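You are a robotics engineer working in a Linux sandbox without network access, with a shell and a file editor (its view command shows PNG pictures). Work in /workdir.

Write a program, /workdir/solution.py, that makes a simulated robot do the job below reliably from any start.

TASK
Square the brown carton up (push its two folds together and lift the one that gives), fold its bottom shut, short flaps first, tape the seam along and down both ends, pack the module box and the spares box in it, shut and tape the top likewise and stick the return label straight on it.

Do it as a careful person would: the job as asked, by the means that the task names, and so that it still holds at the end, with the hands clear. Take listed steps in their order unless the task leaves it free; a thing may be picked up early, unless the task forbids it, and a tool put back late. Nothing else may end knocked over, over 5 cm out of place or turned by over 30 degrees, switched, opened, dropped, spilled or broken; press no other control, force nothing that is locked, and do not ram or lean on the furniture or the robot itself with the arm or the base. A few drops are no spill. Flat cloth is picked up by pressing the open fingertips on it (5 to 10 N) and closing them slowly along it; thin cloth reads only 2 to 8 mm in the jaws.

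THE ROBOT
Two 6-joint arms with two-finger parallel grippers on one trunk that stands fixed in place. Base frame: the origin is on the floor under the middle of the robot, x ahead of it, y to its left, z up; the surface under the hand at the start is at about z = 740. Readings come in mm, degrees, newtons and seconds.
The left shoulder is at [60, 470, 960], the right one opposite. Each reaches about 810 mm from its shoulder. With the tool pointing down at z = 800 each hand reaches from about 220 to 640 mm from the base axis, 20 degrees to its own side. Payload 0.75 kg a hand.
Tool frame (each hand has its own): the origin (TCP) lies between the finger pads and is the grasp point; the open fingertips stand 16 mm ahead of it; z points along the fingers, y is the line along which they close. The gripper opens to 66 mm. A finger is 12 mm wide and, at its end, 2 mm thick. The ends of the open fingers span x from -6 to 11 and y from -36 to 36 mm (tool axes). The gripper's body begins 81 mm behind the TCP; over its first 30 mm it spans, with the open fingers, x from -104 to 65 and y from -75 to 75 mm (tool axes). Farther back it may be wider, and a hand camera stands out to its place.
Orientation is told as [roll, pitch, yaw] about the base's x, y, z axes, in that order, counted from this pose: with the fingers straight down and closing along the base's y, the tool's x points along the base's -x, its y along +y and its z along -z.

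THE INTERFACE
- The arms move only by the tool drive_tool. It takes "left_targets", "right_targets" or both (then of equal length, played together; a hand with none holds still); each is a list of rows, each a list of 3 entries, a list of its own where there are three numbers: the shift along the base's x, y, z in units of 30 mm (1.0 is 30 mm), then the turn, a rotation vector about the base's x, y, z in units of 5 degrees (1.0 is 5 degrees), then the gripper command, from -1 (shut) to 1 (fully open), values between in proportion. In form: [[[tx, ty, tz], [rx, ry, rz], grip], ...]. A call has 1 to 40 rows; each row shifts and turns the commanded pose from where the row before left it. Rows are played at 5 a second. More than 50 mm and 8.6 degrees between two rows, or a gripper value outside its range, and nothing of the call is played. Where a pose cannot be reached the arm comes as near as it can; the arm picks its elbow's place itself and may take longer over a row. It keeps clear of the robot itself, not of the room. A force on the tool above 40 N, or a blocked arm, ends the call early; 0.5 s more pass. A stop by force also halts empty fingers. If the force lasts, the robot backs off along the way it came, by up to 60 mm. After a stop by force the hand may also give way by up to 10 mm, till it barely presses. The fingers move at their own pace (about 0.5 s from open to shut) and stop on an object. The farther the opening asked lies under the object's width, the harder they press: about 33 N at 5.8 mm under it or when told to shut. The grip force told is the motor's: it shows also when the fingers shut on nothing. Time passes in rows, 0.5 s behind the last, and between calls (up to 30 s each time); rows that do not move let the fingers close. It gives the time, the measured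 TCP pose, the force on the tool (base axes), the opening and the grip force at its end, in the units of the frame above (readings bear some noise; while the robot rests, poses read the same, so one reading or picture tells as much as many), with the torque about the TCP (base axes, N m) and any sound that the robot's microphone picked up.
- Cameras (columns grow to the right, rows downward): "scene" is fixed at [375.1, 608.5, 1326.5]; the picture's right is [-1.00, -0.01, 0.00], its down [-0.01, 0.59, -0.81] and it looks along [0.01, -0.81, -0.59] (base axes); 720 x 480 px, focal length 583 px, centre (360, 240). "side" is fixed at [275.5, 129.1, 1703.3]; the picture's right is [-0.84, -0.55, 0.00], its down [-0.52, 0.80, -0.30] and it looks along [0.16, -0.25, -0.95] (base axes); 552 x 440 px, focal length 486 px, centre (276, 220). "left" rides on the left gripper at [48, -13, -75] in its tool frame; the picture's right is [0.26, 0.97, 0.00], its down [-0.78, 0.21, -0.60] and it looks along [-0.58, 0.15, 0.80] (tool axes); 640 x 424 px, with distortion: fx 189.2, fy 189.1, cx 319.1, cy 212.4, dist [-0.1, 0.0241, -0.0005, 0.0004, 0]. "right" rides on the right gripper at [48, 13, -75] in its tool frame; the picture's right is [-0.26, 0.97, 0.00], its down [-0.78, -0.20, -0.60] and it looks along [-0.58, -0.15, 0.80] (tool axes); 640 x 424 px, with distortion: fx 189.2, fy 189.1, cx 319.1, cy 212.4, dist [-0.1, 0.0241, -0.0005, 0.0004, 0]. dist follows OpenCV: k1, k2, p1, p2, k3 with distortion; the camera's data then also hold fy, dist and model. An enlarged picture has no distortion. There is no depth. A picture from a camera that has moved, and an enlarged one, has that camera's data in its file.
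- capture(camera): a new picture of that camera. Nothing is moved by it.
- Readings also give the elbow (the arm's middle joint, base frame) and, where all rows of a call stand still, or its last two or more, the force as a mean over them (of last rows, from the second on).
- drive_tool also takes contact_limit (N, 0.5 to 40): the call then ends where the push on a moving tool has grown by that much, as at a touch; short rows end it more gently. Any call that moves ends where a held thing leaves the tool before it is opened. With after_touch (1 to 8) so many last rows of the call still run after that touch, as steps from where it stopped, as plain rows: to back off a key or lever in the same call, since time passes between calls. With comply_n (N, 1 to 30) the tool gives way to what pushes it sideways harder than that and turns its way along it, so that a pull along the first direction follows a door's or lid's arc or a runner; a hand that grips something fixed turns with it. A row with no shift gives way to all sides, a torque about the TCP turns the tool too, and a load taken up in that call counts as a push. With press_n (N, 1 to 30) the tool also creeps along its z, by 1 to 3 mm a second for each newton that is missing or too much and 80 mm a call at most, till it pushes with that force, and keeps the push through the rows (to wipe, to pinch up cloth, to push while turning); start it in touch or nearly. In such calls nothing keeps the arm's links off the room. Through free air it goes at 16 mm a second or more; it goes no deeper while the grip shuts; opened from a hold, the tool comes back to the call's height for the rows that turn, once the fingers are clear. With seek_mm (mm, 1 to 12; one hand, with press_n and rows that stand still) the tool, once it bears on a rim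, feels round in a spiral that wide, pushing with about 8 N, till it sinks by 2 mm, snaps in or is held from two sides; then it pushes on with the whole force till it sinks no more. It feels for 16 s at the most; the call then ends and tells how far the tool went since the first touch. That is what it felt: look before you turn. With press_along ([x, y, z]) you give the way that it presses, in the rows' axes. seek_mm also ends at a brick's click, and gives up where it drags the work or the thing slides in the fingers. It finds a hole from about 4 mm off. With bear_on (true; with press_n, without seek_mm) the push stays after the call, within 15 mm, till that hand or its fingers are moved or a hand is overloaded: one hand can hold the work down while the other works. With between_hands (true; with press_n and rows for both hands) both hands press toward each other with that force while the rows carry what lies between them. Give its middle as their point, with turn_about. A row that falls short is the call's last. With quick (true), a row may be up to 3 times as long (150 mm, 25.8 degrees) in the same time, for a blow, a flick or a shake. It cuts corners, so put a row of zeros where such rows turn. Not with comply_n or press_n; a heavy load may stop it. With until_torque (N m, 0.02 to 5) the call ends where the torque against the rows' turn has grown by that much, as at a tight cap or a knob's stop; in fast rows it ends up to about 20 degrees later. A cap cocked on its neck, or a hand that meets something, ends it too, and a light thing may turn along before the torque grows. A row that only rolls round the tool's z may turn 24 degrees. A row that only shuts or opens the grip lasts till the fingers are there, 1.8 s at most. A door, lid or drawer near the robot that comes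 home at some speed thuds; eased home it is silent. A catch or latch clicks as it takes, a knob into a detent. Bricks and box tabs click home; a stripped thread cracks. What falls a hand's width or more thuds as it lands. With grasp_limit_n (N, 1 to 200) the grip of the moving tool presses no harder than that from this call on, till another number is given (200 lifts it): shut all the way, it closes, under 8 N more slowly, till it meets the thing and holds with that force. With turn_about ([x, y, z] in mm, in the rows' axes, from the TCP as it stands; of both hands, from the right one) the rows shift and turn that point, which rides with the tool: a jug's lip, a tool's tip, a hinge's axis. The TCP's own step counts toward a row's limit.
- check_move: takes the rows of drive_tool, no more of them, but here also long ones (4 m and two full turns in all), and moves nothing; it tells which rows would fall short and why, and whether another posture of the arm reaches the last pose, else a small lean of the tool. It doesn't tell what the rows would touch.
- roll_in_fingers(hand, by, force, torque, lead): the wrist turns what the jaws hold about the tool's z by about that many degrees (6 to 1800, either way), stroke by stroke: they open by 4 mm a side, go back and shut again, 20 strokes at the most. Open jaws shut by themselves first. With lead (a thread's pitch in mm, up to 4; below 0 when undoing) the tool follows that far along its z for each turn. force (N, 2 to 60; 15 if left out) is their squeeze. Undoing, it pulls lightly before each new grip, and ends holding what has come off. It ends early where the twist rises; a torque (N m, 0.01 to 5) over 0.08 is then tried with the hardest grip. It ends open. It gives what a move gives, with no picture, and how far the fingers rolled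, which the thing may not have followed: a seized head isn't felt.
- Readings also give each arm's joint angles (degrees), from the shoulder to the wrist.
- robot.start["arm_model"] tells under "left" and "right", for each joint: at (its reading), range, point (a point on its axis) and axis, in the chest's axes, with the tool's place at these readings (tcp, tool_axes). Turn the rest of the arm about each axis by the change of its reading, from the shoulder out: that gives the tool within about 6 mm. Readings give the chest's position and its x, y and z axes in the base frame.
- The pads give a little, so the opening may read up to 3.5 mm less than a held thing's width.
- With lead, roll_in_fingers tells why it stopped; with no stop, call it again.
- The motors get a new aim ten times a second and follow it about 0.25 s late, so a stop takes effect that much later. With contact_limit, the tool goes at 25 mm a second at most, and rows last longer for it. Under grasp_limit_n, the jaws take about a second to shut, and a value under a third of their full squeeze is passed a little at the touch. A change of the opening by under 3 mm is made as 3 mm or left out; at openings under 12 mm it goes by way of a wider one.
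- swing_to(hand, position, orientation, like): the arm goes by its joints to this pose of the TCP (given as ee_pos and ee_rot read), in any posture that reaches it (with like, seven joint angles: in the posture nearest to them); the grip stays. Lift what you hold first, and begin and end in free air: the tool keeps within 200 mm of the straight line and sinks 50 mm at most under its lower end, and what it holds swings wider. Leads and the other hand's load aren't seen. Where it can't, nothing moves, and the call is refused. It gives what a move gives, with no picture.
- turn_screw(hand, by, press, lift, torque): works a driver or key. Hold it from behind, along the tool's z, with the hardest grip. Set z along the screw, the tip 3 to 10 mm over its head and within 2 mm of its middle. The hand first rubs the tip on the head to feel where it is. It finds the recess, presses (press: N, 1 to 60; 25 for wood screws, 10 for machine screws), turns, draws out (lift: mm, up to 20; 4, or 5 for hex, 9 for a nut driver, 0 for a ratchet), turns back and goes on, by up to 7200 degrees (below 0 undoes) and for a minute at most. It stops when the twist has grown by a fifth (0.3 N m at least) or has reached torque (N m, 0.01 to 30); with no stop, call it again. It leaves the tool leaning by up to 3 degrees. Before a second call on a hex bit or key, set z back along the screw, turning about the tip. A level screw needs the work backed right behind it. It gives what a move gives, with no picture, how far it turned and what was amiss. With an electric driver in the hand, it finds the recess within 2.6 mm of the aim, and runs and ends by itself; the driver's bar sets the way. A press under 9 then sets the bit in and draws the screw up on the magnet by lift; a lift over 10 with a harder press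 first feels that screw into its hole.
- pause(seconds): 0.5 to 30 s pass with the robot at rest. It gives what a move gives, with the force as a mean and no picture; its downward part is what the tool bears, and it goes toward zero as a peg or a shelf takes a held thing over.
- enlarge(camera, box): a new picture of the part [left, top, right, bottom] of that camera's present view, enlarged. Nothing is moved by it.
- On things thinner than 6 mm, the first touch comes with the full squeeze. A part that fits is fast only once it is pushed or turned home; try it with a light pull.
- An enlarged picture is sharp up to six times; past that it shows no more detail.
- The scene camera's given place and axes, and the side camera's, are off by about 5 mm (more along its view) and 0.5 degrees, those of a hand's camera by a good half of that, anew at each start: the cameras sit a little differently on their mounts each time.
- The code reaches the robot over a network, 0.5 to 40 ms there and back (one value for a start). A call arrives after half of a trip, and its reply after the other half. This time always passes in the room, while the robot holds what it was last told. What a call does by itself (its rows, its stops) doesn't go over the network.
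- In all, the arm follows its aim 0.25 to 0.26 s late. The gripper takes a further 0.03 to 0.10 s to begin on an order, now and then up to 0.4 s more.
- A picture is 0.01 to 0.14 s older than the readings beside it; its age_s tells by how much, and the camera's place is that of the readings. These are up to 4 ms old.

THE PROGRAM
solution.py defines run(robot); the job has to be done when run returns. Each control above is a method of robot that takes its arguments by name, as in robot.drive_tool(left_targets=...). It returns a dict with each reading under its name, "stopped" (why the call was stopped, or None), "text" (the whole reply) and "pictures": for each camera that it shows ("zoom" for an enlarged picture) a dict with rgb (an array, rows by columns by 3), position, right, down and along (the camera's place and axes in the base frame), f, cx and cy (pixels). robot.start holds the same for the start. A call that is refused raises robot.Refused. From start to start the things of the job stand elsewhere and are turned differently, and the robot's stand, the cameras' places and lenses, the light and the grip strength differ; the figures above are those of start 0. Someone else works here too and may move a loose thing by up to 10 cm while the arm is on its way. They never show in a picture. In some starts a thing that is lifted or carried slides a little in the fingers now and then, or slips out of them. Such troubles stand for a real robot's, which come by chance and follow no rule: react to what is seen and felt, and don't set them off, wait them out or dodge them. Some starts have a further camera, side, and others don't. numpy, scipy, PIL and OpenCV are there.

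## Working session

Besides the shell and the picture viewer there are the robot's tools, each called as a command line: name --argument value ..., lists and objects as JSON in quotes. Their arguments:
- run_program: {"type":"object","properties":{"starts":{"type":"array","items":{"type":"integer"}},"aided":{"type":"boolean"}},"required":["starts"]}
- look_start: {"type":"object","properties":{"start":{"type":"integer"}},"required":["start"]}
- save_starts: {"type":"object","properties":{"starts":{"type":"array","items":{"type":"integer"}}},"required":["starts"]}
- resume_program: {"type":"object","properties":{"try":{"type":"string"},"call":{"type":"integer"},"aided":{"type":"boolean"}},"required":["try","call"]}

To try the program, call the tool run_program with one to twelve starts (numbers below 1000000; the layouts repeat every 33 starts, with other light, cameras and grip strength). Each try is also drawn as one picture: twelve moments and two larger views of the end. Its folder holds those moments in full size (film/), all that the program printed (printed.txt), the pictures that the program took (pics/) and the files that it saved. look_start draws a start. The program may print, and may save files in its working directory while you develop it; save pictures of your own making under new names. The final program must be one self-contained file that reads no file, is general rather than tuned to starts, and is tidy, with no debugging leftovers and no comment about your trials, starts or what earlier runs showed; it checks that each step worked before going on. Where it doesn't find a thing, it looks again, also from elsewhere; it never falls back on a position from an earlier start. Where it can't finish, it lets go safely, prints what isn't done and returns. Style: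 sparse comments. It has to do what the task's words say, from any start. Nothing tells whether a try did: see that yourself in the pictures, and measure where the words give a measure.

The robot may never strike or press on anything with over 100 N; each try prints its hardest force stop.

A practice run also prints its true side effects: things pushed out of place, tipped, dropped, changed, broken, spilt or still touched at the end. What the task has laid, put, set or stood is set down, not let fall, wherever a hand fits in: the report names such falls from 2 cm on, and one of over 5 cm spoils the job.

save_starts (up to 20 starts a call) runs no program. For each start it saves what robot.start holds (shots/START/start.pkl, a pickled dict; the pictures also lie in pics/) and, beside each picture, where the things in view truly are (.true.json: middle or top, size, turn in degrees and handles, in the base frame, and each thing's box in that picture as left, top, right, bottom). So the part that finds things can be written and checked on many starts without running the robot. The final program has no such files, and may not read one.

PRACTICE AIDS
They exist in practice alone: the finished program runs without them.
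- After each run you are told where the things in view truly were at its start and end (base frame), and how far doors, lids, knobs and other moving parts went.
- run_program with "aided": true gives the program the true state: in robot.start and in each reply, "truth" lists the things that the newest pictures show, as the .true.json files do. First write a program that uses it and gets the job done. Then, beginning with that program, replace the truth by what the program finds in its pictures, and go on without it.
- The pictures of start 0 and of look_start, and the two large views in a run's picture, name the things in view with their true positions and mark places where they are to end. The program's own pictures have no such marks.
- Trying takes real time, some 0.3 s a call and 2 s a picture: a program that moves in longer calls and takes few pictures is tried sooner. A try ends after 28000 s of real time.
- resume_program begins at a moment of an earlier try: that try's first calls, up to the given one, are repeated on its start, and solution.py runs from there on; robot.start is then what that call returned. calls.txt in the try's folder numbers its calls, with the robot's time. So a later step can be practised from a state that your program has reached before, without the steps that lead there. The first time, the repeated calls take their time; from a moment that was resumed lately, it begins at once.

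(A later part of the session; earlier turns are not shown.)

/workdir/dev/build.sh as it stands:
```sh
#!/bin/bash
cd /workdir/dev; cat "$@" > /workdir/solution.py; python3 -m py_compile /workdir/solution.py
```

resume_program --try "155_start248" --call 552 --aided true

```text
start 248: the program ran to its end; ended at 1147 s after 100 calls; force stops 0; side effects: none; picture: runs/159_start248/film.png
truly, at the start (base frame, mm): brown carton middle [433.0, 14.0, 742.0], turned -86.0 degrees; module box middle [448.0, 164.0, 755.0], turned -178.0 degrees; brown carton inside top [391.0, 11.0, 813.0], turned -86.0 degrees; spares box middle [479.0, 275.0, 756.0], turned -153.0 degrees; return label middle [582.0, 251.0, 815.0], turned -87.0 degrees; guide pin middle [440.0, 510.0, 753.0], turned -87.0 degrees; label feeder middle [615.0, 252.0, 777.0], turned -87.0 degrees; guide pin middle [500.0, 510.0, 753.0], turned -95.0 degrees; power socket middle [375.0, 510.0, 749.0], turned 3.0 degrees; brown carton back bottom flap middle [359.0, -132.0, 751.0], turned to 0.0 degrees (shut 90.0, open 0.0); magnet foot middle [435.0, 565.0, 750.0], turned -88.0 degrees; brown carton front bottom flap middle [350.0, 8.0, 742.0], turned to 0.0 degrees (shut 90.0, open 0.0); magnet foot middle [495.0, 565.0, 750.0], turned -86.0 degrees; brown carton left bottom flap middle [352.0, 38.0, 748.0], turned to 0.0 degrees (shut 90.0, open 0.0); capacitor middle [370.0, 565.0, 753.0], turned -95.0 degrees; brown carton right bottom flap middle [365.0, -161.0, 744.0], turned to -0.0 degrees (shut 90.0, open 0.0)
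truly, at the end (base frame, mm): brown carton middle [457.0, -39.0, 790.0], turned -44.0 degrees; module box middle [404.0, -89.0, 762.0], turned -44.0 degrees; brown carton inside top [407.0, -90.0, 748.0], turned -44.0 degrees; spares box middle [405.0, -90.0, 793.0], turned 136.0 degrees; return label middle [582.0, 251.0, 815.0], turned -87.0 degrees; brown carton left top flap middle [358.0, -44.0, 834.0], turned to 90.0 degrees (shut 90.0, open 0.0); brown carton front top flap middle [432.0, -64.0, 838.0], turned to 90.3 degrees (shut 90.0, open 0.0); brown carton back top flap middle [380.0, -114.0, 838.0], turned to 90.3 degrees (shut 90.0, open 0.0); brown carton left wall middle [333.0, -18.0, 790.0], turned to 91.1 degrees (shut 90.0, open 0.0); brown carton right top flap middle [454.0, -135.0, 834.0], turned to 90.0 degrees (shut 90.0, open 0.0); blue tape gun middle [431.0, -310.0, 769.0], turned 10.0 degrees; brown carton right wall middle [479.0, -160.0, 790.0], turned to 91.1 degrees (shut 90.0, open 0.0); brown carton left bottom flap middle [358.0, -44.0, 745.0], turned to 89.7 degrees (shut 90.0, open 0.0); brown carton back wall middle [355.0, -140.0, 790.0], turned to 88.9 degrees (shut 90.0, open 0.0); brown carton front bottom flap middle [432.0, -64.0, 742.0], turned to 90.0 degrees (shut 90.0, open 0.0); brown carton back bottom flap middle [379.0, -114.0, 742.0], turned to 90.0 degrees (shut 90.0, open 0.0)
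truly, parts that move: brown carton back bottom flap turns from 90 (shut) to 0 (open) degrees: 0 at the start, 0 to 90.4 on the way, 90 at the end; brown carton front bottom flap turns from 90 (shut) to 0 (open) degrees: 0 at the start, -0.2 to 90.4 on the way, 90 at the end; brown carton left bottom flap turns from 90 (shut) to 0 (open) degrees: 0 at the start, 0 to 104.2 on the way, 89.7 at the end; brown carton right bottom flap turns from 90 (shut) to 0 (open) degrees: -0 at the start, -0 to 108.7 on the way, 89.7 at the end; brown carton back wall turns from 90 (shut) to 0 (open) degrees: 178 at the start, 45 to 178 on the way, 88.9 at the end; brown carton right top flap turns from 90 (shut) to 0 (open) degrees: -0 at the start, -0 to 108.1 on the way, 90 at the end; brown carton back top flap turns from 90 (shut) to 0 (open) degrees: 0 at the start, -57.8 to 90.4 on the way, 90.3 at the end; brown carton left wall turns from 90 (shut) to 0 (open) degrees: 2 at the start, 2 to 135 on the way, 91.1 at the end
```

```bash
cd /workdir; grep "WHOLE\|ENDS\|TROUB" runs/159_start248/log.txt; W=170 ./L 159_start248 552 | tail -60; ls runs | tail -15; ls keep
```

```text
[635] WHOLE True
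[652] ENDS [True, True]
[552] STEP 8 shutting and taping its top
[552] MARK tape
[553] HELD tape gun m0.85 [4.1 0 0.2] [1 -8.9 0.4] err centre [5 3 -1] handle [6 2 0]
[554] g:2315 r [506 -424 923] e[-92 -159 -50] 68d F[1 0 -12] w21.9
[555] g:2315 r [599 -268 977] e[1 -3 4] 1d F[1 1 0] w21.9
[558] HELD tape gun m0.88 [0.2 0.1 0.3] [0.2 0.1 0.4] err centre [4 0 -3] handle [5 0 -3]
[559] g:2315 r [600 -270 929] e[1 -5 2] 1d F[-3 0 -1] w21.9
[562]  roller believed [137 -1 -36] true [137 -3 -33] dlean 0.1 carton [2 -1 -50] yaw 0
[563] g:2315 r [598 -265 926] e[-1 0 -1] 1d F[-8 -1 -3] w21.9
[564] g:2315 r [588 -255 919] e[1 -3 -8] 1d F[21 1 -8] w21.9
[567]  roller believed [116 -2 -43] true [116 -4 -38] dlean 0.2 carton [2 -1 -50] yaw 0
[568] g:2315 l [373 -44 844] e[7 7 -1] 1d F[-5 8 19] o | r [583 -250 925] e[-7 6 2] 2d F[-8 -5 -3] w22.9 heard: rip
[571]  roller believed [104 -4 -32] true [117 -5 -43] dlean 6.1 carton [2 -1 -50] yaw 0
[572] g:2315 l [373 -44 844] e[7 7 -1] 1d F[-5 9 19] o | r [583 -250 949] e[-7 6 -6] 2d F[6 -3 -12] w23.0 heard: rip
[575]  roller believed [104 -6 -7] true [117 -8 -18] dlean 6.2 carton [2 -1 -50] yaw 0
[576] g:2315 l [373 -44 844] e[7 7 -1] 1d F[-2 6 17] o | r [579 -244 990] e[1 0 -7] 1d F[20 3 -4] w22.2
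[579]  roller believed [113 0 17] true [119 -1 13] dlean 2.9 carton [2 -1 -50] yaw 0
[580] g:2315 r [545 -208 1002] e[1 1 -2] 1d F[17 4 -3] w21.9
[583]  roller believed [88 2 11] true [90 0 11] dlean 1.1 carton [2 -1 -50] yaw 0
[584] g:2315 r [545 -210 1001] e[1 -2 -4] 1d F[15 5 3] w21.9 heard: rip
[587]  roller believed [91 -1 9] true [89 -2 11] dlean 0.3 carton [2 -1 -50] yaw 0
[588] g:2315 r [473 -137 1013] e[-6 5 -6] 2d F[11 6 2] w21.9 heard: rip, rip
[591]  roller believed [14 -3 8] true [11 -4 11] dlean 0.6 carton [2 -1 -50] yaw 0
[592] g:2315 l [366 -49 871] e[0 1 -4] 1d F[0 0 -7] o
[595]  roller believed [14 -3 8] true [11 -4 11] dlean 0.6 carton [2 -1 -50] yaw 0
[596] g:2315 l [398 0 877] e[3 2 2] 1d F[-9 9 1] w33.0
[599]  roller believed [13 -3 8] true [9 -5 11] dlean -1.1 carton [2 -1 -50] yaw 0
[600] g:2315 l [398 -1 846] e[3 1 3] 1d F[2 -2 3] w33.0
[603]  roller believed [13 -3 8] true [9 -5 11] dlean -1.1 carton [2 -1 -50] yaw 0
[604] g:2315 l [398 0 844] e[3 2 1] 2d F[2 -3 21] w32.7
[607]  roller believed [13 -3 8] true [10 -5 11] dlean 0.7 carton [2 -1 -50] yaw 0
[608] g:2315 r [265 63 988] e[-20 8 -13] 3d F[-1 -16 -7] w21.9 heard: rip, rip, rip, rip
[611]  roller believed [-118 -8 -6] true [-121 -10 -6] dlean 0.5 carton [2 -1 -50] yaw 0
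[612] g:2315 l [398 0 844] e[3 2 1] 2d F[3 -1 22] w32.3 | r [236 99 972] e[-6 1 2] 2d F[2 -24 -4] w21.9
[615]  roller believed [-131 -1 2] true [-134 -3 0] dlean 0.6 carton [2 -1 -50] yaw 0
[616] g:2315 l [398 0 844] e[3 2 1] 2d F[3 -1 22] w32.5 | r [232 103 947] e[-7 0 2] 1d F[2 -16 -2] w21.9
[619]  roller believed [-132 -2 -19] true [-133 -4 -20] dlean 0.0 carton [2 -1 -50] yaw 0
[620] g:2315 l [397 0 844] e[2 2 1] 2d F[2 -4 20] w31.4 | r [248 90 943] e[2 -5 -2] 2d F[-5 30 -5] w22.2 heard: rip
[623]  roller believed [-108 -4 -19] true [-115 -5 -25] dlean -2.6 carton [2 -1 -49] yaw 0
[624] g:2315 l [397 0 844] e[2 2 1] 2d F[2 -4 20] w31.5 | r [248 89 924] e[2 -6 5] 2d F[-5 8 2] w22.3 heard: rip
[627]  roller believed [-107 -3 -38] true [-116 -4 -46] dlean -3.8 carton [2 -1 -49] yaw 0
[628] g:2315 r [236 100 928] e[-5 0 -7] F[-2 23 -8] w22.3
[631]  roller believed [-144 -3 -52] true [-154 -4 -59] dlean -3.6 carton [1 -1 -48] yaw 0
[632] g:2315 r [441 -102 1082] e[1 2 -3] 1d F[5 4 -8] w22.1 heard: snap
[635]  roller believed [-1 3 67] true [-11 1 70] dlean -2.8 carton [1 0 -49] yaw 0
[635] WHOLE True
[636] watch_:2326 l [398 0 854] e[3 2 -4] F[1 -1 -7] w33.0
[637] watch_:2326 l [404 48 921] e[4 1 -2] F[10 -9 -3] w33.0
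[638] put_ba:1566 l [401 330 991] e[1 0 1] F[9 -4 -2] w33.0 | r [429 -323 871] e[26 4 60] 12d F[6 6 -12] w22.1
[639] put_ba:1566 l [401 330 991] e[1 0 1] F[9 -3 0] w33.0 | r [405 -328 812] e[2 -1 1] 1d F[-3 -1 -1] w22.1
[640] set_do:1554 r [405 -326 775] e[3 2 3] 1d F[-6 -4 4] w22.1
[641] set_do:1556 r [402 -330 752] e[0 -3 -2] 1d F[-6 -4 10] w21.9
[642] set_do:1559 r [402 -329 752] e[0 -2 -2] F[-4 -2 4] w49.9
[643] set_do:1562 r [403 -328 814] e[1 0 0] F[5 4 -8] w49.9
[644] review:1476 l [340 16 989] e[1 0 0] 1d F[-5 7 -2] w33.0 | r [369 -253 959] e[48 -70 -30] 29d F[2 0 -7] w49.9
[645] review:1476 l [340 16 989] e[1 0 0] F[-5 7 -2] w33.0 | r [320 -181 993] e[-1 2 4] F[1 2 -5] w49.9
[648] SEE carton upright [405 -87 -44 90 95 90 88 90] m0.95 s228 err [-1 2 0 1 5 0 -2 0] z790 up1.000 of [227, 55, 112, 221, 226, 168, 150]
[649] ends_t:1929 r [503 -282 984] e[1 -4 -1] F[-2 -1 0] w49.9
[652] ENDS [True, True]
154_start240
154_start242
154_start244
154_start245
154_start246
154_start247
154_start248
154_start249
154_start270
155_start242
155_start248
156_start242
157_start242
158_start248
159_start248
final_v1.py
final_v2.py
final_v3.py
final_v4.py
final_v5.py
final_v6.py
```

```bash
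cd /workdir; cat b.sh; cat src/build.sh; cat S; cat L; wc -l src/*.py; diff <(cat keep/final_v6.py) <(cd src; cat /dev/null) | head -0
```

```text
#!/bin/bash
# b.sh "python settings" [run call]  -> solution.py with hooks; with run+call embeds the state for resume
cd /workdir/src; cat base.py view.py shape.py see.py arm.py ways.py plan.py know.py job.py hook.py > ../solution.py; echo "$1" >> ../solution.py
if [ -n "$2" ]; then python3 - "$2" "$3" <<'P'
import sys, pickle, zlib, base64, glob
S = pickle.load(open(glob.glob(f'/workdir/runs/{sys.argv[1]}*/log.pkl')[0], 'rb'))[1]
s = [s for s in S.values() if pickle.loads(s)[0] == int(sys.argv[2])][0]
open('/workdir/solution.py', 'a').write(f'Dev.STATE = {base64.b64encode(zlib.compress(s))!r}\n'); print('resume at call', pickle.loads(s)[0])
P
fi
python3 -m py_compile ../solution.py; python3 -m pyflakes ../solution.py 2>/dev/null | grep -v "imported but\|redefinition"
#!/bin/bash
cd /workdir/src; cat "$@" > /workdir/solution.py; python3 -m py_compile /workdir/solution.py
#!/bin/bash
# S n : steps and troubles of the last n runs
cd /workdir; date; for r in $(ls -t runs | head -$1); do echo "== $r $(grep STEP runs/$r/log.txt | sed 's/\[\([0-9]*\)\] STEP \([0-9]*\).*/\2@\1/' | tr '\n' ' ')"; grep "TROUB\|CRASH\|HELD label\|SEE label \[" runs/$r/log.txt | sed 's/(the readings are from//' | cut -c1-190; done
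#!/bin/bash
# L run from [to]
awk -v a=${2:-0} -v b=${3:-9999} '{n=substr($1,2)+0; if (n>=a && n<=b) print}' runs/$1*/log.txt | grep -v "tour:" | sed -e 's/ 0d / /g; s/-0\b/0/g; s/ w0.0//g; s/w66.0/o/g; s/w65.[0-9]/o/g; s/(the readings are.*//' | cut -c1-${W:-200}
   247 src/arm.py
   196 src/base.py
   207 src/hook.py
   641 src/job.py
   142 src/know.py
   168 src/plan.py
   221 src/see.py
   202 src/shape.py
    24 src/t_sv.py
    90 src/view.py
   249 src/ways.py
  2387 total
```

```bash
cd /workdir; sed -n 1,60p dev/mc2.py; nproc
```

```text
# python3 dev/mc2.py seed n [layouts]: calibration-sized errors in what the survey found; steps run dry with their retries
import sys
a = sys.argv[1:]; sys.argv = ['x']
exec(open('/workdir/dev/mc.py').read())
from scipy import ndimage as _n
for seed in range(int(a[0]), int(a[0]) + int(a[1])):
    for k in (map(int, a[2:]) if a[2:] else range(33)):
        rng = np.random.default_rng([k, seed]); t0 = time.time()
        j = object.__new__(Job); j.__dict__.update(thaw(open(f'/workdir/dev/mc/{k}_1.pkl', 'rb').read()))
        d = rng.choice([-5, 0, 5], 2); df = d[0] + rng.choice([-5, 0, 5])
        j.unknown = _n.shift(j.unknown, tuple(d // 5), order=0, mode='nearest'); j.front += df
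        for t in j.things(): t.x = t.x + np.r_[d + rng.normal(0, 2, 2), rng.normal(0, 1), np.zeros(len(t.x) - 3)]
        j.station = plan_station(j.room(j.carton, *j.boxes), j.front)
        f = io.StringIO(); out = []; res = 'ok'
        with contextlib.redirect_stdout(f):
            for i, (name, step) in list(enumerate(j.steps()))[1:]:
                for j.attempt in range(8):
                    try:
                        if j.attempt: j.let_go(); j.review()
                        step(); break
                    except Trouble as why: out.append(f'{i}:{why}')
                else: res = 'FAIL'; break
        print(k, seed, res, d, df, out[:1], len(out), [l.strip()[:50] for l in f.getvalue().splitlines() if 'gap' in l], flush=True)
2
```

```bash
cd /workdir; src/build.sh base.py view.py shape.py see.py arm.py ways.py plan.py know.py job.py; cp solution.py keep/final_v7.py; diff keep/final_v6.py keep/final_v7.py; python3 -m pyflakes solution.py
```

```text
943c943,944
<             if arm.miss()[2] > free + (1.6 if arm.force()[2] > friction + 3 else 3):
---
>             lag, push = arm.miss()[2] - free, arm.force()[2] - friction
>             if lag > 3 or push > 10 or lag > 1.6 and push > 3:
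1165,1167c1166,1174
< def taping(U, grip):
<     poses = (150, -8, 27), (116, -40, 37), (114, 22, 30), (0, 14, 0), (-112, 14, -48), (-116, -48, -66), (-140, -48, -58), (-140, 50, -25)
<     return [rolling(U, *p) @ inv(grip) for p in poses]
---
> def taping(U, grip, lean=-66):
>     near = (150, -8, 27), (116, -40, 37), (114, 22, 30), (0, 14, 0)
>     far = (-124, 3, -55), (-126, -24, lean), (-116, -48, lean), (-140, -48, lean + 8), (-140, 50, -25)
>     return [rolling(U, *p) @ inv(grip) for p in near + far]
> 
> 
> def far_lean(U, grip):
>     """The gun leans less at the far end where the arm is short of reach."""
>     return next((lean for lean in (-66, -63, -60) if ease('right', taping(U, grip, lean)[4:])[0] > 5), -57)
1171,1172c1178,1180
<     """With something to spare, as the carton turns a little while its flaps are folded."""
<     return all(ease('right', taping(tube.rim() @ tf(R=rz(turn)), inv(gun_grip())))[0] > 1 for turn in (-4, 4))
---
>     """With something to spare, as the carton turns a little while its flaps are folded, and the gun in the fingers."""
>     return all(ease('right', taping(tube.rim() @ tf(R=rz(turn)), inv(gun_grip(0, pitch))))[0] > 1
>                for turn, pitch in ((-4, 43), (4, 43), (-2, 52), (2, 52)))
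1234c1242
<     X = places([np.clip(front + 170, 380, 430)], np.arange(-170, -85, 8), [-46])
---
>     X = places(np.clip(front + A([170, 150, 135]), 380, 430), np.arange(-170, -85, 8), [-46])
1237c1245
<     return A([x, y, yaw + np.interp(y, [-140, -90], [0, 3])])
---
>     return A([x, y, yaw + np.interp(y, [-140, -90], [0, 5])])
1885c1893
<         self.enter(right=taping(U, grip))
---
>         self.enter(right=taping(U, grip, far_lean(U, grip)))
1889c1897
<         ex, self.right.point = U[:3, 0], at(grip, ROLLER + [0, 0, 29])
---
>         ex, lean, self.right.point = U[:3, 0], far_lean(U, grip), at(grip, ROLLER + [0, 0, 29])
1907,1908c1915,1916
<             self.go(right=T(out, top - high, -66), fr=SLACK, fl=-3 * ex - 16 * EZ, step=5, hold=1)
<             corner, far = self.roll_on_end(ex, T(-115, top - high, -66), T(-115, end - high, -66))
---
>             self.go(right=T(out, top - high, lean), fr=SLACK, fl=-3 * ex - 16 * EZ, step=5, hold=1)
>             corner, far = self.roll_on_end(ex, T(-115, top - high, lean), T(-115, end - high, lean))
1912c1920
<         self.go(right=T(-140, end - high, -58), fr=SLACK, step=8)
---
>         self.go(right=T(-140, end - high, lean + 8), fr=SLACK, step=8)
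python3.13: No module named pyflakes
```

```bash
cd /workdir; (timeout 560 python3 dev/mc2.py 901 1 $(seq 0 16) > /tmp/mc_a.txt 2>&1 &); timeout 560 python3 dev/mc2.py 901 1 $(seq 17 32) > /tmp/mc_b.txt 2>&1; sleep 5; cat /tmp/mc_a.txt /tmp/mc_b.txt | cut -c1-200
```

```text
0 901 ok [-5  5] -5 [] 0 []
1 901 ok [-5  0] -5 [] 0 []
2 901 ok [-5  5] 0 [] 0 []
3 901 ok [-5  0] -10 [] 0 []
4 901 ok [-5 -5] 0 [] 0 []
5 901 ok [-5 -5] 0 [] 0 []
6 901 ok [5 0] 0 [] 0 []
7 901 ok [5 5] 5 [] 0 []
8 901 ok [0 0] 5 [] 0 []
9 901 ok [0 5] 0 [] 0 []
10 901 ok [5 0] 10 [] 0 []
11 901 ok [ 5 -5] 5 [] 0 []
12 901 ok [ 5 -5] 0 [] 0 []
13 901 ok [ 0 -5] -5 [] 0 []
14 901 ok [-5 -5] -5 [] 0 []
15 901 ok [ 0 -5] 5 [] 0 []
16 901 ok [5 0] 5 [] 0 []
17 901 ok [-5  0] -10 [] 0 []
18 901 ok [5 0] 5 [] 0 []
19 901 ok [ 5 -5] 0 [] 0 []
20 901 ok [5 0] 5 [] 0 []
21 901 ok [-5  5] -10 [] 0 []
22 901 ok [0 5] 5 [] 0 []
23 901 ok [0 0] -5 [] 0 []
24 901 ok [ 5 -5] 10 [] 0 []
25 901 ok [ 0 -5] -5 [] 0 []
26 901 ok [-5 -5] -10 [] 0 []
27 901 ok [0 0] 0 [] 0 []
28 901 ok [-5  0] -5 [] 0 []
29 901 ok [0 0] 5 [] 0 []
30 901 ok [-5  0] -10 [] 0 []
31 901 ok [5 5] 0 [] 0 []
32 901 ok [0 0] -5 [] 0 []
```

run_program --starts '[281,314,256,275,250,251,252,253,254,255]'

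```text
start 281: the program ran to its end; ended at 1286 s after 686 calls; force stops 0; side effects: none; picture: runs/160_start281/film.png
truly, at the start (base frame, mm): brown carton middle [433.0, 14.0, 742.0], turned -86.0 degrees; module box middle [448.0, 164.0, 755.0], turned -178.0 degrees; brown carton inside top [391.0, 11.0, 813.0], turned -86.0 degrees; spares box middle [479.0, 275.0, 756.0], turned -153.0 degrees; return label middle [582.0, 251.0, 815.0], turned -87.0 degrees; brown carton front bottom flap middle [350.0, 8.0, 742.0], turned to 0.0 degrees (shut 90.0, open 0.0); brown carton back bottom flap middle [359.0, -132.0, 751.0], turned to 0.0 degrees (shut 90.0, open 0.0); brown carton left bottom flap middle [352.0, 38.0, 748.0], turned to 0.0 degrees (shut 90.0, open 0.0); brown carton back wall middle [443.0, -126.0, 751.0], turned to 178.0 degrees (shut 90.0, open 0.0); brown carton left wall middle [431.0, 44.0, 748.0], turned to 2.0 degrees (shut 90.0, open 0.0); brown carton right bottom flap middle [365.0, -161.0, 744.0], turned to -0.0 degrees (shut 90.0, open 0.0); brown carton right wall middle [445.0, -156.0, 744.0], turned to 2.0 degrees (shut 90.0, open 0.0); guide pin middle [440.0, 510.0, 753.0], turned -87.0 degrees; brown carton left top flap middle [511.0, 49.0, 748.0], turned to 0.0 degrees (shut 90.0, open 0.0); brown carton front top flap middle [517.0, 19.0, 742.0], turned to 0.0 degrees (shut 90.0, open 0.0); power socket middle [375.0, 510.0, 749.0], turned 3.0 degrees
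truly, at the end (base frame, mm): brown carton middle [317.0, -167.0, 790.0], turned 134.0 degrees; module box middle [367.0, -120.0, 762.0], turned 134.0 degrees; brown carton inside top [368.0, -117.0, 748.0], turned 134.0 degrees; spares box middle [368.0, -120.0, 793.0], turned 134.0 degrees; return label middle [344.0, -140.0, 840.0], turned -137.0 degrees; brown carton right top flap middle [323.0, -71.0, 834.0], turned to 89.9 degrees (shut 90.0, open 0.0); brown carton front top flap middle [342.0, -142.0, 838.0], turned to 90.2 degrees (shut 90.0, open 0.0); brown carton back top flap middle [397.0, -95.0, 838.0], turned to 90.2 degrees (shut 90.0, open 0.0); brown carton right wall middle [299.0, -45.0, 790.0], turned to 91.6 degrees (shut 90.0, open 0.0); brown carton left top flap middle [417.0, -165.0, 834.0], turned to 89.9 degrees (shut 90.0, open 0.0); brown carton back wall middle [423.0, -70.0, 790.0], turned to 88.4 degrees (shut 90.0, open 0.0); brown carton right bottom flap middle [323.0, -71.0, 745.0], turned to 89.7 degrees (shut 90.0, open 0.0); brown carton left wall middle [441.0, -192.0, 790.0], turned to 91.6 degrees (shut 90.0, open 0.0); brown carton front bottom flap middle [342.0, -142.0, 742.0], turned to 90.0 degrees (shut 90.0, open 0.0); brown carton back bottom flap middle [397.0, -95.0, 742.0], turned to 90.0 degrees (shut 90.0, open 0.0); brown carton left bottom flap middle [417.0, -165.0, 745.0], turned to 89.7 degrees (shut 90.0, open 0.0)
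truly, parts that move: brown carton front bottom flap turns from 90 (shut) to 0 (open) degrees: 0 at the start, -0.5 to 90.4 on the way, 90 at the end; brown carton back bottom flap turns from 90 (shut) to 0 (open) degrees: 0 at the start, 0 to 90.4 on the way, 90 at the end; brown carton left bottom flap turns from 90 (shut) to 0 (open) degrees: 0 at the start, 0 to 106.2 on the way, 89.7 at the end; brown carton back wall turns from 90 (shut) to 0 (open) degrees: 178 at the start, 45 to 178 on the way, 88.4 at the end; brown carton left wall turns from 90 (shut) to 0 (open) degrees: 2 at the start, 2 to 135 on the way, 91.6 at the end; brown carton right bottom flap turns from 90 (shut) to 0 (open) degrees: -0 at the start, -0 to 107 on the way, 89.7 at the end; brown carton right wall turns from 90 (shut) to 0 (open) degrees: 2 at the start, 2 to 135 on the way, 91.6 at the end; brown carton left top flap turns from 90 (shut) to 0 (open) degrees: 0 at the start, 0 to 107.1 on the way, 89.9 at the end
Trouble with packing the spares box: stopped in row 6 (right hand): the held thing left the tool; the commanded pose is now the measured one

start 314: the program ran to its end; ended at 1368 s after 713 calls; force stops 0; side effects: none; picture: runs/160_start314/film.png
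truly, at the start (base frame, mm): brown carton middle [433.0, 14.0, 742.0], turned -86.0 degrees; module box middle [448.0, 164.0, 755.0], turned -178.0 degrees; brown carton inside top [391.0, 11.0, 813.0], turned -86.0 degrees; spares box middle [479.0, 275.0, 756.0], turned -153.0 degrees; return label middle [582.0, 251.0, 815.0], turned -87.0 degrees; brown carton back bottom flap middle [359.0, -132.0, 751.0], turned to 0.0 degrees (shut 90.0, open 0.0); brown carton back wall middle [443.0, -126.0, 751.0], turned to 178.0 degrees (shut 90.0, open 0.0); brown carton front bottom flap middle [350.0, 8.0, 742.0], turned to 0.0 degrees (shut 90.0, open 0.0); brown carton left bottom flap middle [352.0, 38.0, 748.0], turned to 0.0 degrees (shut 90.0, open 0.0); brown carton left wall middle [431.0, 44.0, 748.0], turned to 2.0 degrees (shut 90.0, open 0.0); guide pin middle [440.0, 510.0, 753.0], turned -87.0 degrees; guide pin middle [500.0, 510.0, 753.0], turned -95.0 degrees; brown carton back top flap middle [526.0, -121.0, 751.0], turned to 0.0 degrees (shut 90.0, open 0.0); label feeder middle [615.0, 252.0, 777.0], turned -87.0 degrees; power socket middle [375.0, 510.0, 749.0], turned 3.0 degrees; blue tape gun middle [428.0, -306.0, 769.0], turned 10.0 degrees
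truly, at the end (base frame, mm): brown carton middle [317.0, -164.0, 790.0], turned 135.0 degrees; module box middle [367.0, -114.0, 762.0], turned -45.0 degrees; brown carton inside top [368.0, -113.0, 748.0], turned 135.0 degrees; spares box middle [369.0, -113.0, 793.0], turned 135.0 degrees; return label middle [344.0, -136.0, 840.0], turned -135.0 degrees; brown carton right top flap middle [322.0, -68.0, 834.0], turned to 89.9 degrees (shut 90.0, open 0.0); brown carton front top flap middle [343.0, -138.0, 838.0], turned to 90.3 degrees (shut 90.0, open 0.0); brown carton back top flap middle [396.0, -90.0, 838.0], turned to 90.2 degrees (shut 90.0, open 0.0); brown carton right wall middle [297.0, -42.0, 790.0], turned to 91.5 degrees (shut 90.0, open 0.0); brown carton left top flap middle [417.0, -160.0, 834.0], turned to 89.9 degrees (shut 90.0, open 0.0); brown carton back wall middle [421.0, -65.0, 790.0], turned to 88.5 degrees (shut 90.0, open 0.0); brown carton left wall middle [442.0, -186.0, 790.0], turned to 91.5 degrees (shut 90.0, open 0.0); brown carton front bottom flap middle [343.0, -138.0, 742.0], turned to 90.0 degrees (shut 90.0, open 0.0); brown carton back bottom flap middle [396.0, -90.0, 742.0], turned to 90.0 degrees (shut 90.0, open 0.0); brown carton left bottom flap middle [417.0, -160.0, 745.0], turned to 89.7 degrees (shut 90.0, open 0.0); blue tape gun middle [429.0, -306.0, 769.0], turned 11.0 degrees
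truly, parts that move: brown carton back bottom flap turns from 90 (shut) to 0 (open) degrees: 0 at the start, 0 to 90.4 on the way, 90 at the end; brown carton back wall turns from 90 (shut) to 0 (open) degrees: 178 at the start, 45 to 178 on the way, 88.5 at the end; brown carton front bottom flap turns from 90 (shut) to 0 (open) degrees: 0 at the start, 0 to 90.4 on the way, 90 at the end; brown carton left bottom flap turns from 90 (shut) to 0 (open) degrees: 0 at the start, 0 to 101.1 on the way, 89.7 at the end; brown carton left wall turns from 90 (shut) to 0 (open) degrees: 2 at the start, 2 to 135 on the way, 91.5 at the end; brown carton back top flap turns from 90 (shut) to 0 (open) degrees: 0 at the start, -57.3 to 90.4 on the way, 90.2 at the end; brown carton left top flap turns from 90 (shut) to 0 (open) degrees: 0 at the start, 0 to 106.3 on the way, 89.9 at the end; brown carton front top flap turns from 90 (shut) to 0 (open) degrees: 0 at the start, -58.9 to 90.4 on the way, 90.3 at the end
Trouble with packing the module box: the module box has moved
Trouble with packing the spares box: stopped in row 7 (left hand): the held thing left the tool; the commanded pose is now the measured one

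start 256: the program ran to its end; ended at 1282 s after 660 calls; force stops 0; side effects: none; picture: runs/160_start256/film.png
truly, at the start (base frame, mm): brown carton middle [320.0, 15.0, 742.0], turned -103.0 degrees; module box middle [320.0, 196.0, 755.0], turned -2.0 degrees; brown carton inside top [279.0, 25.0, 813.0], turned -103.0 degrees; spares box middle [300.0, 300.0, 756.0], turned -22.0 degrees; return label middle [462.0, 329.0, 815.0], turned -106.0 degrees; label feeder middle [494.0, 320.0, 777.0], turned -106.0 degrees; brown carton left wall middle [327.0, 45.0, 748.0], turned to 2.0 degrees (shut 90.0, open 0.0); brown carton left bottom flap middle [249.0, 62.0, 748.0], turned to 0.0 degrees (shut 90.0, open 0.0); brown carton front bottom flap middle [239.0, 34.0, 742.0], turned to 0.0 degrees (shut 90.0, open 0.0); brown carton back wall middle [290.0, -121.0, 751.0], turned to 178.0 degrees (shut 90.0, open 0.0); brown carton left top flap middle [405.0, 28.0, 748.0], turned to 0.0 degrees (shut 90.0, open 0.0); brown carton back bottom flap middle [208.0, -103.0, 751.0], turned to 0.0 degrees (shut 90.0, open 0.0); brown carton front top flap middle [402.0, -3.0, 742.0], turned to 0.0 degrees (shut 90.0, open 0.0); brown carton right wall middle [284.0, -151.0, 744.0], turned to 2.0 degrees (shut 90.0, open 0.0); brown carton right bottom flap middle [206.0, -133.0, 744.0], turned to -0.0 degrees (shut 90.0, open 0.0); brown carton back top flap middle [372.0, -139.0, 751.0], turned to 0.0 degrees (shut 90.0, open 0.0)
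truly, at the end (base frame, mm): brown carton middle [423.0, -80.0, 790.0], turned -47.0 degrees; module box middle [367.0, -122.0, 762.0], turned -46.0 degrees; brown carton inside top [371.0, -129.0, 748.0], turned -47.0 degrees; spares box middle [366.0, -120.0, 793.0], turned -47.0 degrees; return label middle [343.0, -147.0, 840.0], turned -135.0 degrees; brown carton left top flap middle [323.0, -80.0, 834.0], turned to 89.9 degrees (shut 90.0, open 0.0); brown carton back top flap middle [342.0, -150.0, 838.0], turned to 90.3 degrees (shut 90.0, open 0.0); brown carton front top flap middle [397.0, -104.0, 838.0], turned to 90.3 degrees (shut 90.0, open 0.0); brown carton left wall middle [300.0, -53.0, 790.0], turned to 91.7 degrees (shut 90.0, open 0.0); brown carton back wall middle [316.0, -175.0, 790.0], turned to 88.3 degrees (shut 90.0, open 0.0); brown carton right top flap middle [415.0, -175.0, 834.0], turned to 89.9 degrees (shut 90.0, open 0.0); brown carton left bottom flap middle [323.0, -80.0, 745.0], turned to 89.7 degrees (shut 90.0, open 0.0); brown carton right wall middle [439.0, -202.0, 790.0], turned to 91.7 degrees (shut 90.0, open 0.0); brown carton back bottom flap middle [342.0, -150.0, 742.0], turned to 90.0 degrees (shut 90.0, open 0.0); brown carton front bottom flap middle [397.0, -104.0, 742.0], turned to 90.0 degrees (shut 90.0, open 0.0); brown carton right bottom flap middle [415.0, -175.0, 745.0], turned to 89.7 degrees (shut 90.0, open 0.0)
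truly, parts that move: brown carton left wall turns from 90 (shut) to 0 (open) degrees: 2 at the start, 2 to 135 on the way, 91.7 at the end; brown carton left bottom flap turns from 90 (shut) to 0 (open) degrees: 0 at the start, 0 to 102 on the way, 89.7 at the end; brown carton front bottom flap turns from 90 (shut) to 0 (open) degrees: 0 at the start, -1.5 to 90.4 on the way, 90 at the end; brown carton back wall turns from 90 (shut) to 0 (open) degrees: 178 at the start, 45 to 178 on the way, 88.3 at the end; brown carton left top flap turns from 90 (shut) to 0 (open) degrees: 0 at the start, 0 to 107.3 on the way, 89.9 at the end; brown carton back bottom flap turns from 90 (shut) to 0 (open) degrees: 0 at the start, -2.3 to 90.4 on the way, 90 at the end; brown carton front top flap turns from 90 (shut) to 0 (open) degrees: 0 at the start, -57 to 90.4 on the way, 90.3 at the end; brown carton right wall turns from 90 (shut) to 0 (open) degrees: 2 at the start, 2 to 135 on the way, 91.7 at the end
Trouble with sticking it on: swing_to was refused: it found no way there; nothing moved

start 275: the program ran to its end; ended at 1287 s after 720 calls; force stops 0; side effects: none; picture: runs/160_start275/film.png
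truly, at the start (base frame, mm): brown carton middle [365.0, -53.0, 742.0], turned -112.0 degrees; module box middle [317.0, 171.0, 755.0], turned -43.0 degrees; brown carton inside top [326.0, -37.0, 813.0], turned -112.0 degrees; spares box middle [333.0, 354.0, 756.0], turned -7.0 degrees; return label middle [472.0, 250.0, 815.0], turned -82.0 degrees; brown carton left wall middle [376.0, -25.0, 748.0], turned to 2.0 degrees (shut 90.0, open 0.0); brown carton left bottom flap middle [302.0, 5.0, 748.0], turned to 0.0 degrees (shut 90.0, open 0.0); brown carton front bottom flap middle [287.0, -21.0, 742.0], turned to 0.0 degrees (shut 90.0, open 0.0); brown carton left top flap middle [451.0, -55.0, 748.0], turned to 0.0 degrees (shut 90.0, open 0.0); brown carton front top flap middle [443.0, -84.0, 742.0], turned to 0.0 degrees (shut 90.0, open 0.0); brown carton back wall middle [313.0, -183.0, 751.0], turned to 178.0 degrees (shut 90.0, open 0.0); label feeder middle [505.0, 255.0, 777.0], turned -82.0 degrees; brown carton back bottom flap middle [235.0, -151.0, 751.0], turned to 0.0 degrees (shut 90.0, open 0.0); brown carton back top flap middle [390.0, -214.0, 751.0], turned to 0.0 degrees (shut 90.0, open 0.0); brown carton right wall middle [301.0, -211.0, 744.0], turned to 2.0 degrees (shut 90.0, open 0.0); brown carton right top flap middle [376.0, -240.0, 744.0], turned to -0.0 degrees (shut 90.0, open 0.0)
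truly, at the end (base frame, mm): brown carton middle [433.0, -119.0, 790.0], turned -47.0 degrees; module box middle [383.0, -167.0, 762.0], turned -47.0 degrees; brown carton inside top [381.0, -168.0, 748.0], turned -47.0 degrees; spares box middle [379.0, -169.0, 793.0], turned -47.0 degrees; return label middle [355.0, -190.0, 840.0], turned -136.0 degrees; brown carton left top flap middle [335.0, -120.0, 834.0], turned to 89.9 degrees (shut 90.0, open 0.0); brown carton back top flap middle [354.0, -192.0, 838.0], turned to 90.3 degrees (shut 90.0, open 0.0); brown carton front top flap middle [407.0, -143.0, 838.0], turned to 90.2 degrees (shut 90.0, open 0.0); brown carton left wall middle [310.0, -94.0, 790.0], turned to 90.6 degrees (shut 90.0, open 0.0); brown carton back wall middle [328.0, -216.0, 790.0], turned to 89.4 degrees (shut 90.0, open 0.0); brown carton right top flap middle [426.0, -215.0, 834.0], turned to 89.9 degrees (shut 90.0, open 0.0); brown carton left bottom flap middle [335.0, -120.0, 745.0], turned to 89.7 degrees (shut 90.0, open 0.0); brown carton right wall middle [450.0, -242.0, 790.0], turned to 90.6 degrees (shut 90.0, open 0.0); brown carton back bottom flap middle [354.0, -192.0, 742.0], turned to 90.0 degrees (shut 90.0, open 0.0); brown carton front bottom flap middle [407.0, -143.0, 742.0], turned to 90.0 degrees (shut 90.0, open 0.0); blue tape gun middle [530.0, -415.0, 769.0], turned -3.0 degrees
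truly, parts that move: brown carton left wall turns from 90 (shut) to 0 (open) degrees: 2 at the start, 2 to 135 on the way, 90.6 at the end; brown carton left bottom flap turns from 90 (shut) to 0 (open) degrees: 0 at the start, -0.4 to 109.8 on the way, 89.7 at the end; brown carton front bottom flap turns from 90 (shut) to 0 (open) degrees: 0 at the start, -0.1 to 90.4 on the way, 90 at the end; brown carton left top flap turns from 90 (shut) to 0 (open) degrees: 0 at the start, 0 to 109.2 on the way, 89.9 at the end; brown carton front top flap turns from 90 (shut) to 0 (open) degrees: 0 at the start, -57.7 to 90.4 on the way, 90.2 at the end; brown carton back wall turns from 90 (shut) to 0 (open) degrees: 178 at the start, 45 to 178 on the way, 89.4 at the end; brown carton back bottom flap turns from 90 (shut) to 0 (open) degrees: 0 at the start, 0 to 90.4 on the way, 90 at the end; brown carton back top flap turns from 90 (shut) to 0 (open) degrees: 0 at the start, -59.3 to 90.4 on the way, 90.3 at the end
Trouble with squaring the carton up: stopped in row 4 (left hand): the arm was blocked (hand on something outside); the commanded pose is now the measured one
Trouble with squaring the carton up: stopped in row 4 (left hand): the arm was blocked (hand on something outside); the commanded pose is now the measured one

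start 250: the program ran to its end; ended at 1207 s after 642 calls; force stops 0; side effects: none; picture: runs/160_start250/film.png
truly, at the start (base frame, mm): module box middle [387.0, 79.0, 755.0], turned -2.0 degrees; brown carton inside top [467.0, -160.0, 813.0], turned -124.0 degrees; spares box middle [358.0, 225.0, 756.0], turned -39.0 degrees; return label middle [524.0, 49.0, 815.0], turned -85.0 degrees; brown carton back wall middle [424.0, -299.0, 751.0], turned to 178.0 degrees (shut 90.0, open 0.0); brown carton right wall middle [407.0, -324.0, 744.0], turned to 2.0 degrees (shut 90.0, open 0.0); brown carton back top flap middle [493.0, -346.0, 751.0], turned to 0.0 degrees (shut 90.0, open 0.0); brown carton back bottom flap middle [354.0, -252.0, 751.0], turned to 0.0 degrees (shut 90.0, open 0.0); brown carton right bottom flap middle [341.0, -279.0, 744.0], turned to -0.0 degrees (shut 90.0, open 0.0); brown carton left wall middle [519.0, -158.0, 748.0], turned to 2.0 degrees (shut 90.0, open 0.0); brown carton front top flap middle [572.0, -230.0, 742.0], turned to 0.0 degrees (shut 90.0, open 0.0); blue tape gun middle [491.0, -470.0, 769.0], turned -1.0 degrees; brown carton front bottom flap middle [433.0, -136.0, 742.0], turned to 0.0 degrees (shut 90.0, open 0.0); brown carton left top flap middle [585.0, -203.0, 748.0], turned to 0.0 degrees (shut 90.0, open 0.0); brown carton left bottom flap middle [453.0, -114.0, 748.0], turned to 0.0 degrees (shut 90.0, open 0.0); label feeder middle [557.0, 52.0, 777.0], turned -85.0 degrees
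truly, at the end (base frame, mm): brown carton middle [469.0, -115.0, 790.0], turned -46.0 degrees; module box middle [415.0, -163.0, 762.0], turned -46.0 degrees; brown carton inside top [417.0, -165.0, 748.0], turned -46.0 degrees; spares box middle [417.0, -161.0, 793.0], turned -46.0 degrees; return label middle [393.0, -186.0, 840.0], turned -135.0 degrees; brown carton left top flap middle [370.0, -117.0, 834.0], turned to 89.9 degrees (shut 90.0, open 0.0); brown carton back top flap middle [390.0, -189.0, 838.0], turned to 90.2 degrees (shut 90.0, open 0.0); brown carton front top flap middle [443.0, -140.0, 838.0], turned to 90.2 degrees (shut 90.0, open 0.0); brown carton left wall middle [345.0, -92.0, 790.0], turned to 90.6 degrees (shut 90.0, open 0.0); brown carton back wall middle [365.0, -214.0, 790.0], turned to 89.4 degrees (shut 90.0, open 0.0); brown carton right top flap middle [463.0, -212.0, 834.0], turned to 89.9 degrees (shut 90.0, open 0.0); brown carton left bottom flap middle [370.0, -117.0, 745.0], turned to 89.7 degrees (shut 90.0, open 0.0); brown carton right wall middle [488.0, -237.0, 790.0], turned to 90.6 degrees (shut 90.0, open 0.0); brown carton back bottom flap middle [390.0, -189.0, 742.0], turned to 90.0 degrees (shut 90.0, open 0.0); brown carton front bottom flap middle [443.0, -140.0, 742.0], turned to 90.0 degrees (shut 90.0, open 0.0); label feeder middle [557.0, 52.0, 777.0], turned -85.0 degrees
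truly, parts that move: brown carton back wall turns from 90 (shut) to 0 (open) degrees: 178 at the start, 45 to 178 on the way, 89.4 at the end; brown carton right wall turns from 90 (shut) to 0 (open) degrees: 2 at the start, 2 to 135 on the way, 90.6 at the end; brown carton back top flap turns from 90 (shut) to 0 (open) degrees: 0 at the start, -59 to 90.4 on the way, 90.2 at the end; brown carton back bottom flap turns from 90 (shut) to 0 (open) degrees: 0 at the start, 0 to 90.4 on the way, 90 at the end; brown carton right bottom flap turns from 90 (shut) to 0 (open) degrees: -0 at the start, -0 to 108 on the way, 89.7 at the end; brown carton left wall turns from 90 (shut) to 0 (open) degrees: 2 at the start, 2 to 135 on the way, 90.6 at the end; brown carton front top flap turns from 90 (shut) to 0 (open) degrees: 0 at the start, -56.6 to 90.4 on the way, 90.2 at the end; brown carton front bottom flap turns from 90 (shut) to 0 (open) degrees: 0 at the start, 0 to 90.4 on the way, 90 at the end

start 251: the program ran to its end; ended at 1192 s after 655 calls; force stops 0; side effects: none; picture: runs/160_start251/film.png
truly, at the start (base frame, mm): brown carton middle [402.0, -32.0, 742.0], turned -115.0 degrees; module box middle [347.0, 155.0, 755.0], turned -180.0 degrees; brown carton inside top [364.0, -14.0, 813.0], turned -115.0 degrees; spares box middle [354.0, 368.0, 756.0], turned 65.0 degrees; return label middle [487.0, 223.0, 815.0], turned -104.0 degrees; label feeder middle [518.0, 215.0, 777.0], turned -104.0 degrees; guide pin middle [390.0, 460.0, 753.0], turned -87.0 degrees; guide pin middle [450.0, 460.0, 753.0], turned -95.0 degrees; power socket middle [325.0, 460.0, 749.0], turned 3.0 degrees; magnet foot middle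 [385.0, 515.0, 750.0], turned -88.0 degrees; brown carton back bottom flap middle [266.0, -123.0, 751.0], turned to 0.0 degrees (shut 90.0, open 0.0); capacitor middle [320.0, 515.0, 753.0], turned -95.0 degrees; magnet foot middle [445.0, 515.0, 750.0], turned -86.0 degrees; brown carton front bottom flap middle [326.0, 4.0, 742.0], turned to 0.0 degrees (shut 90.0, open 0.0); brown carton left bottom flap middle [343.0, 29.0, 748.0], turned to 0.0 degrees (shut 90.0, open 0.0); brown carton back wall middle [342.0, -159.0, 751.0], turned to 178.0 degrees (shut 90.0, open 0.0)
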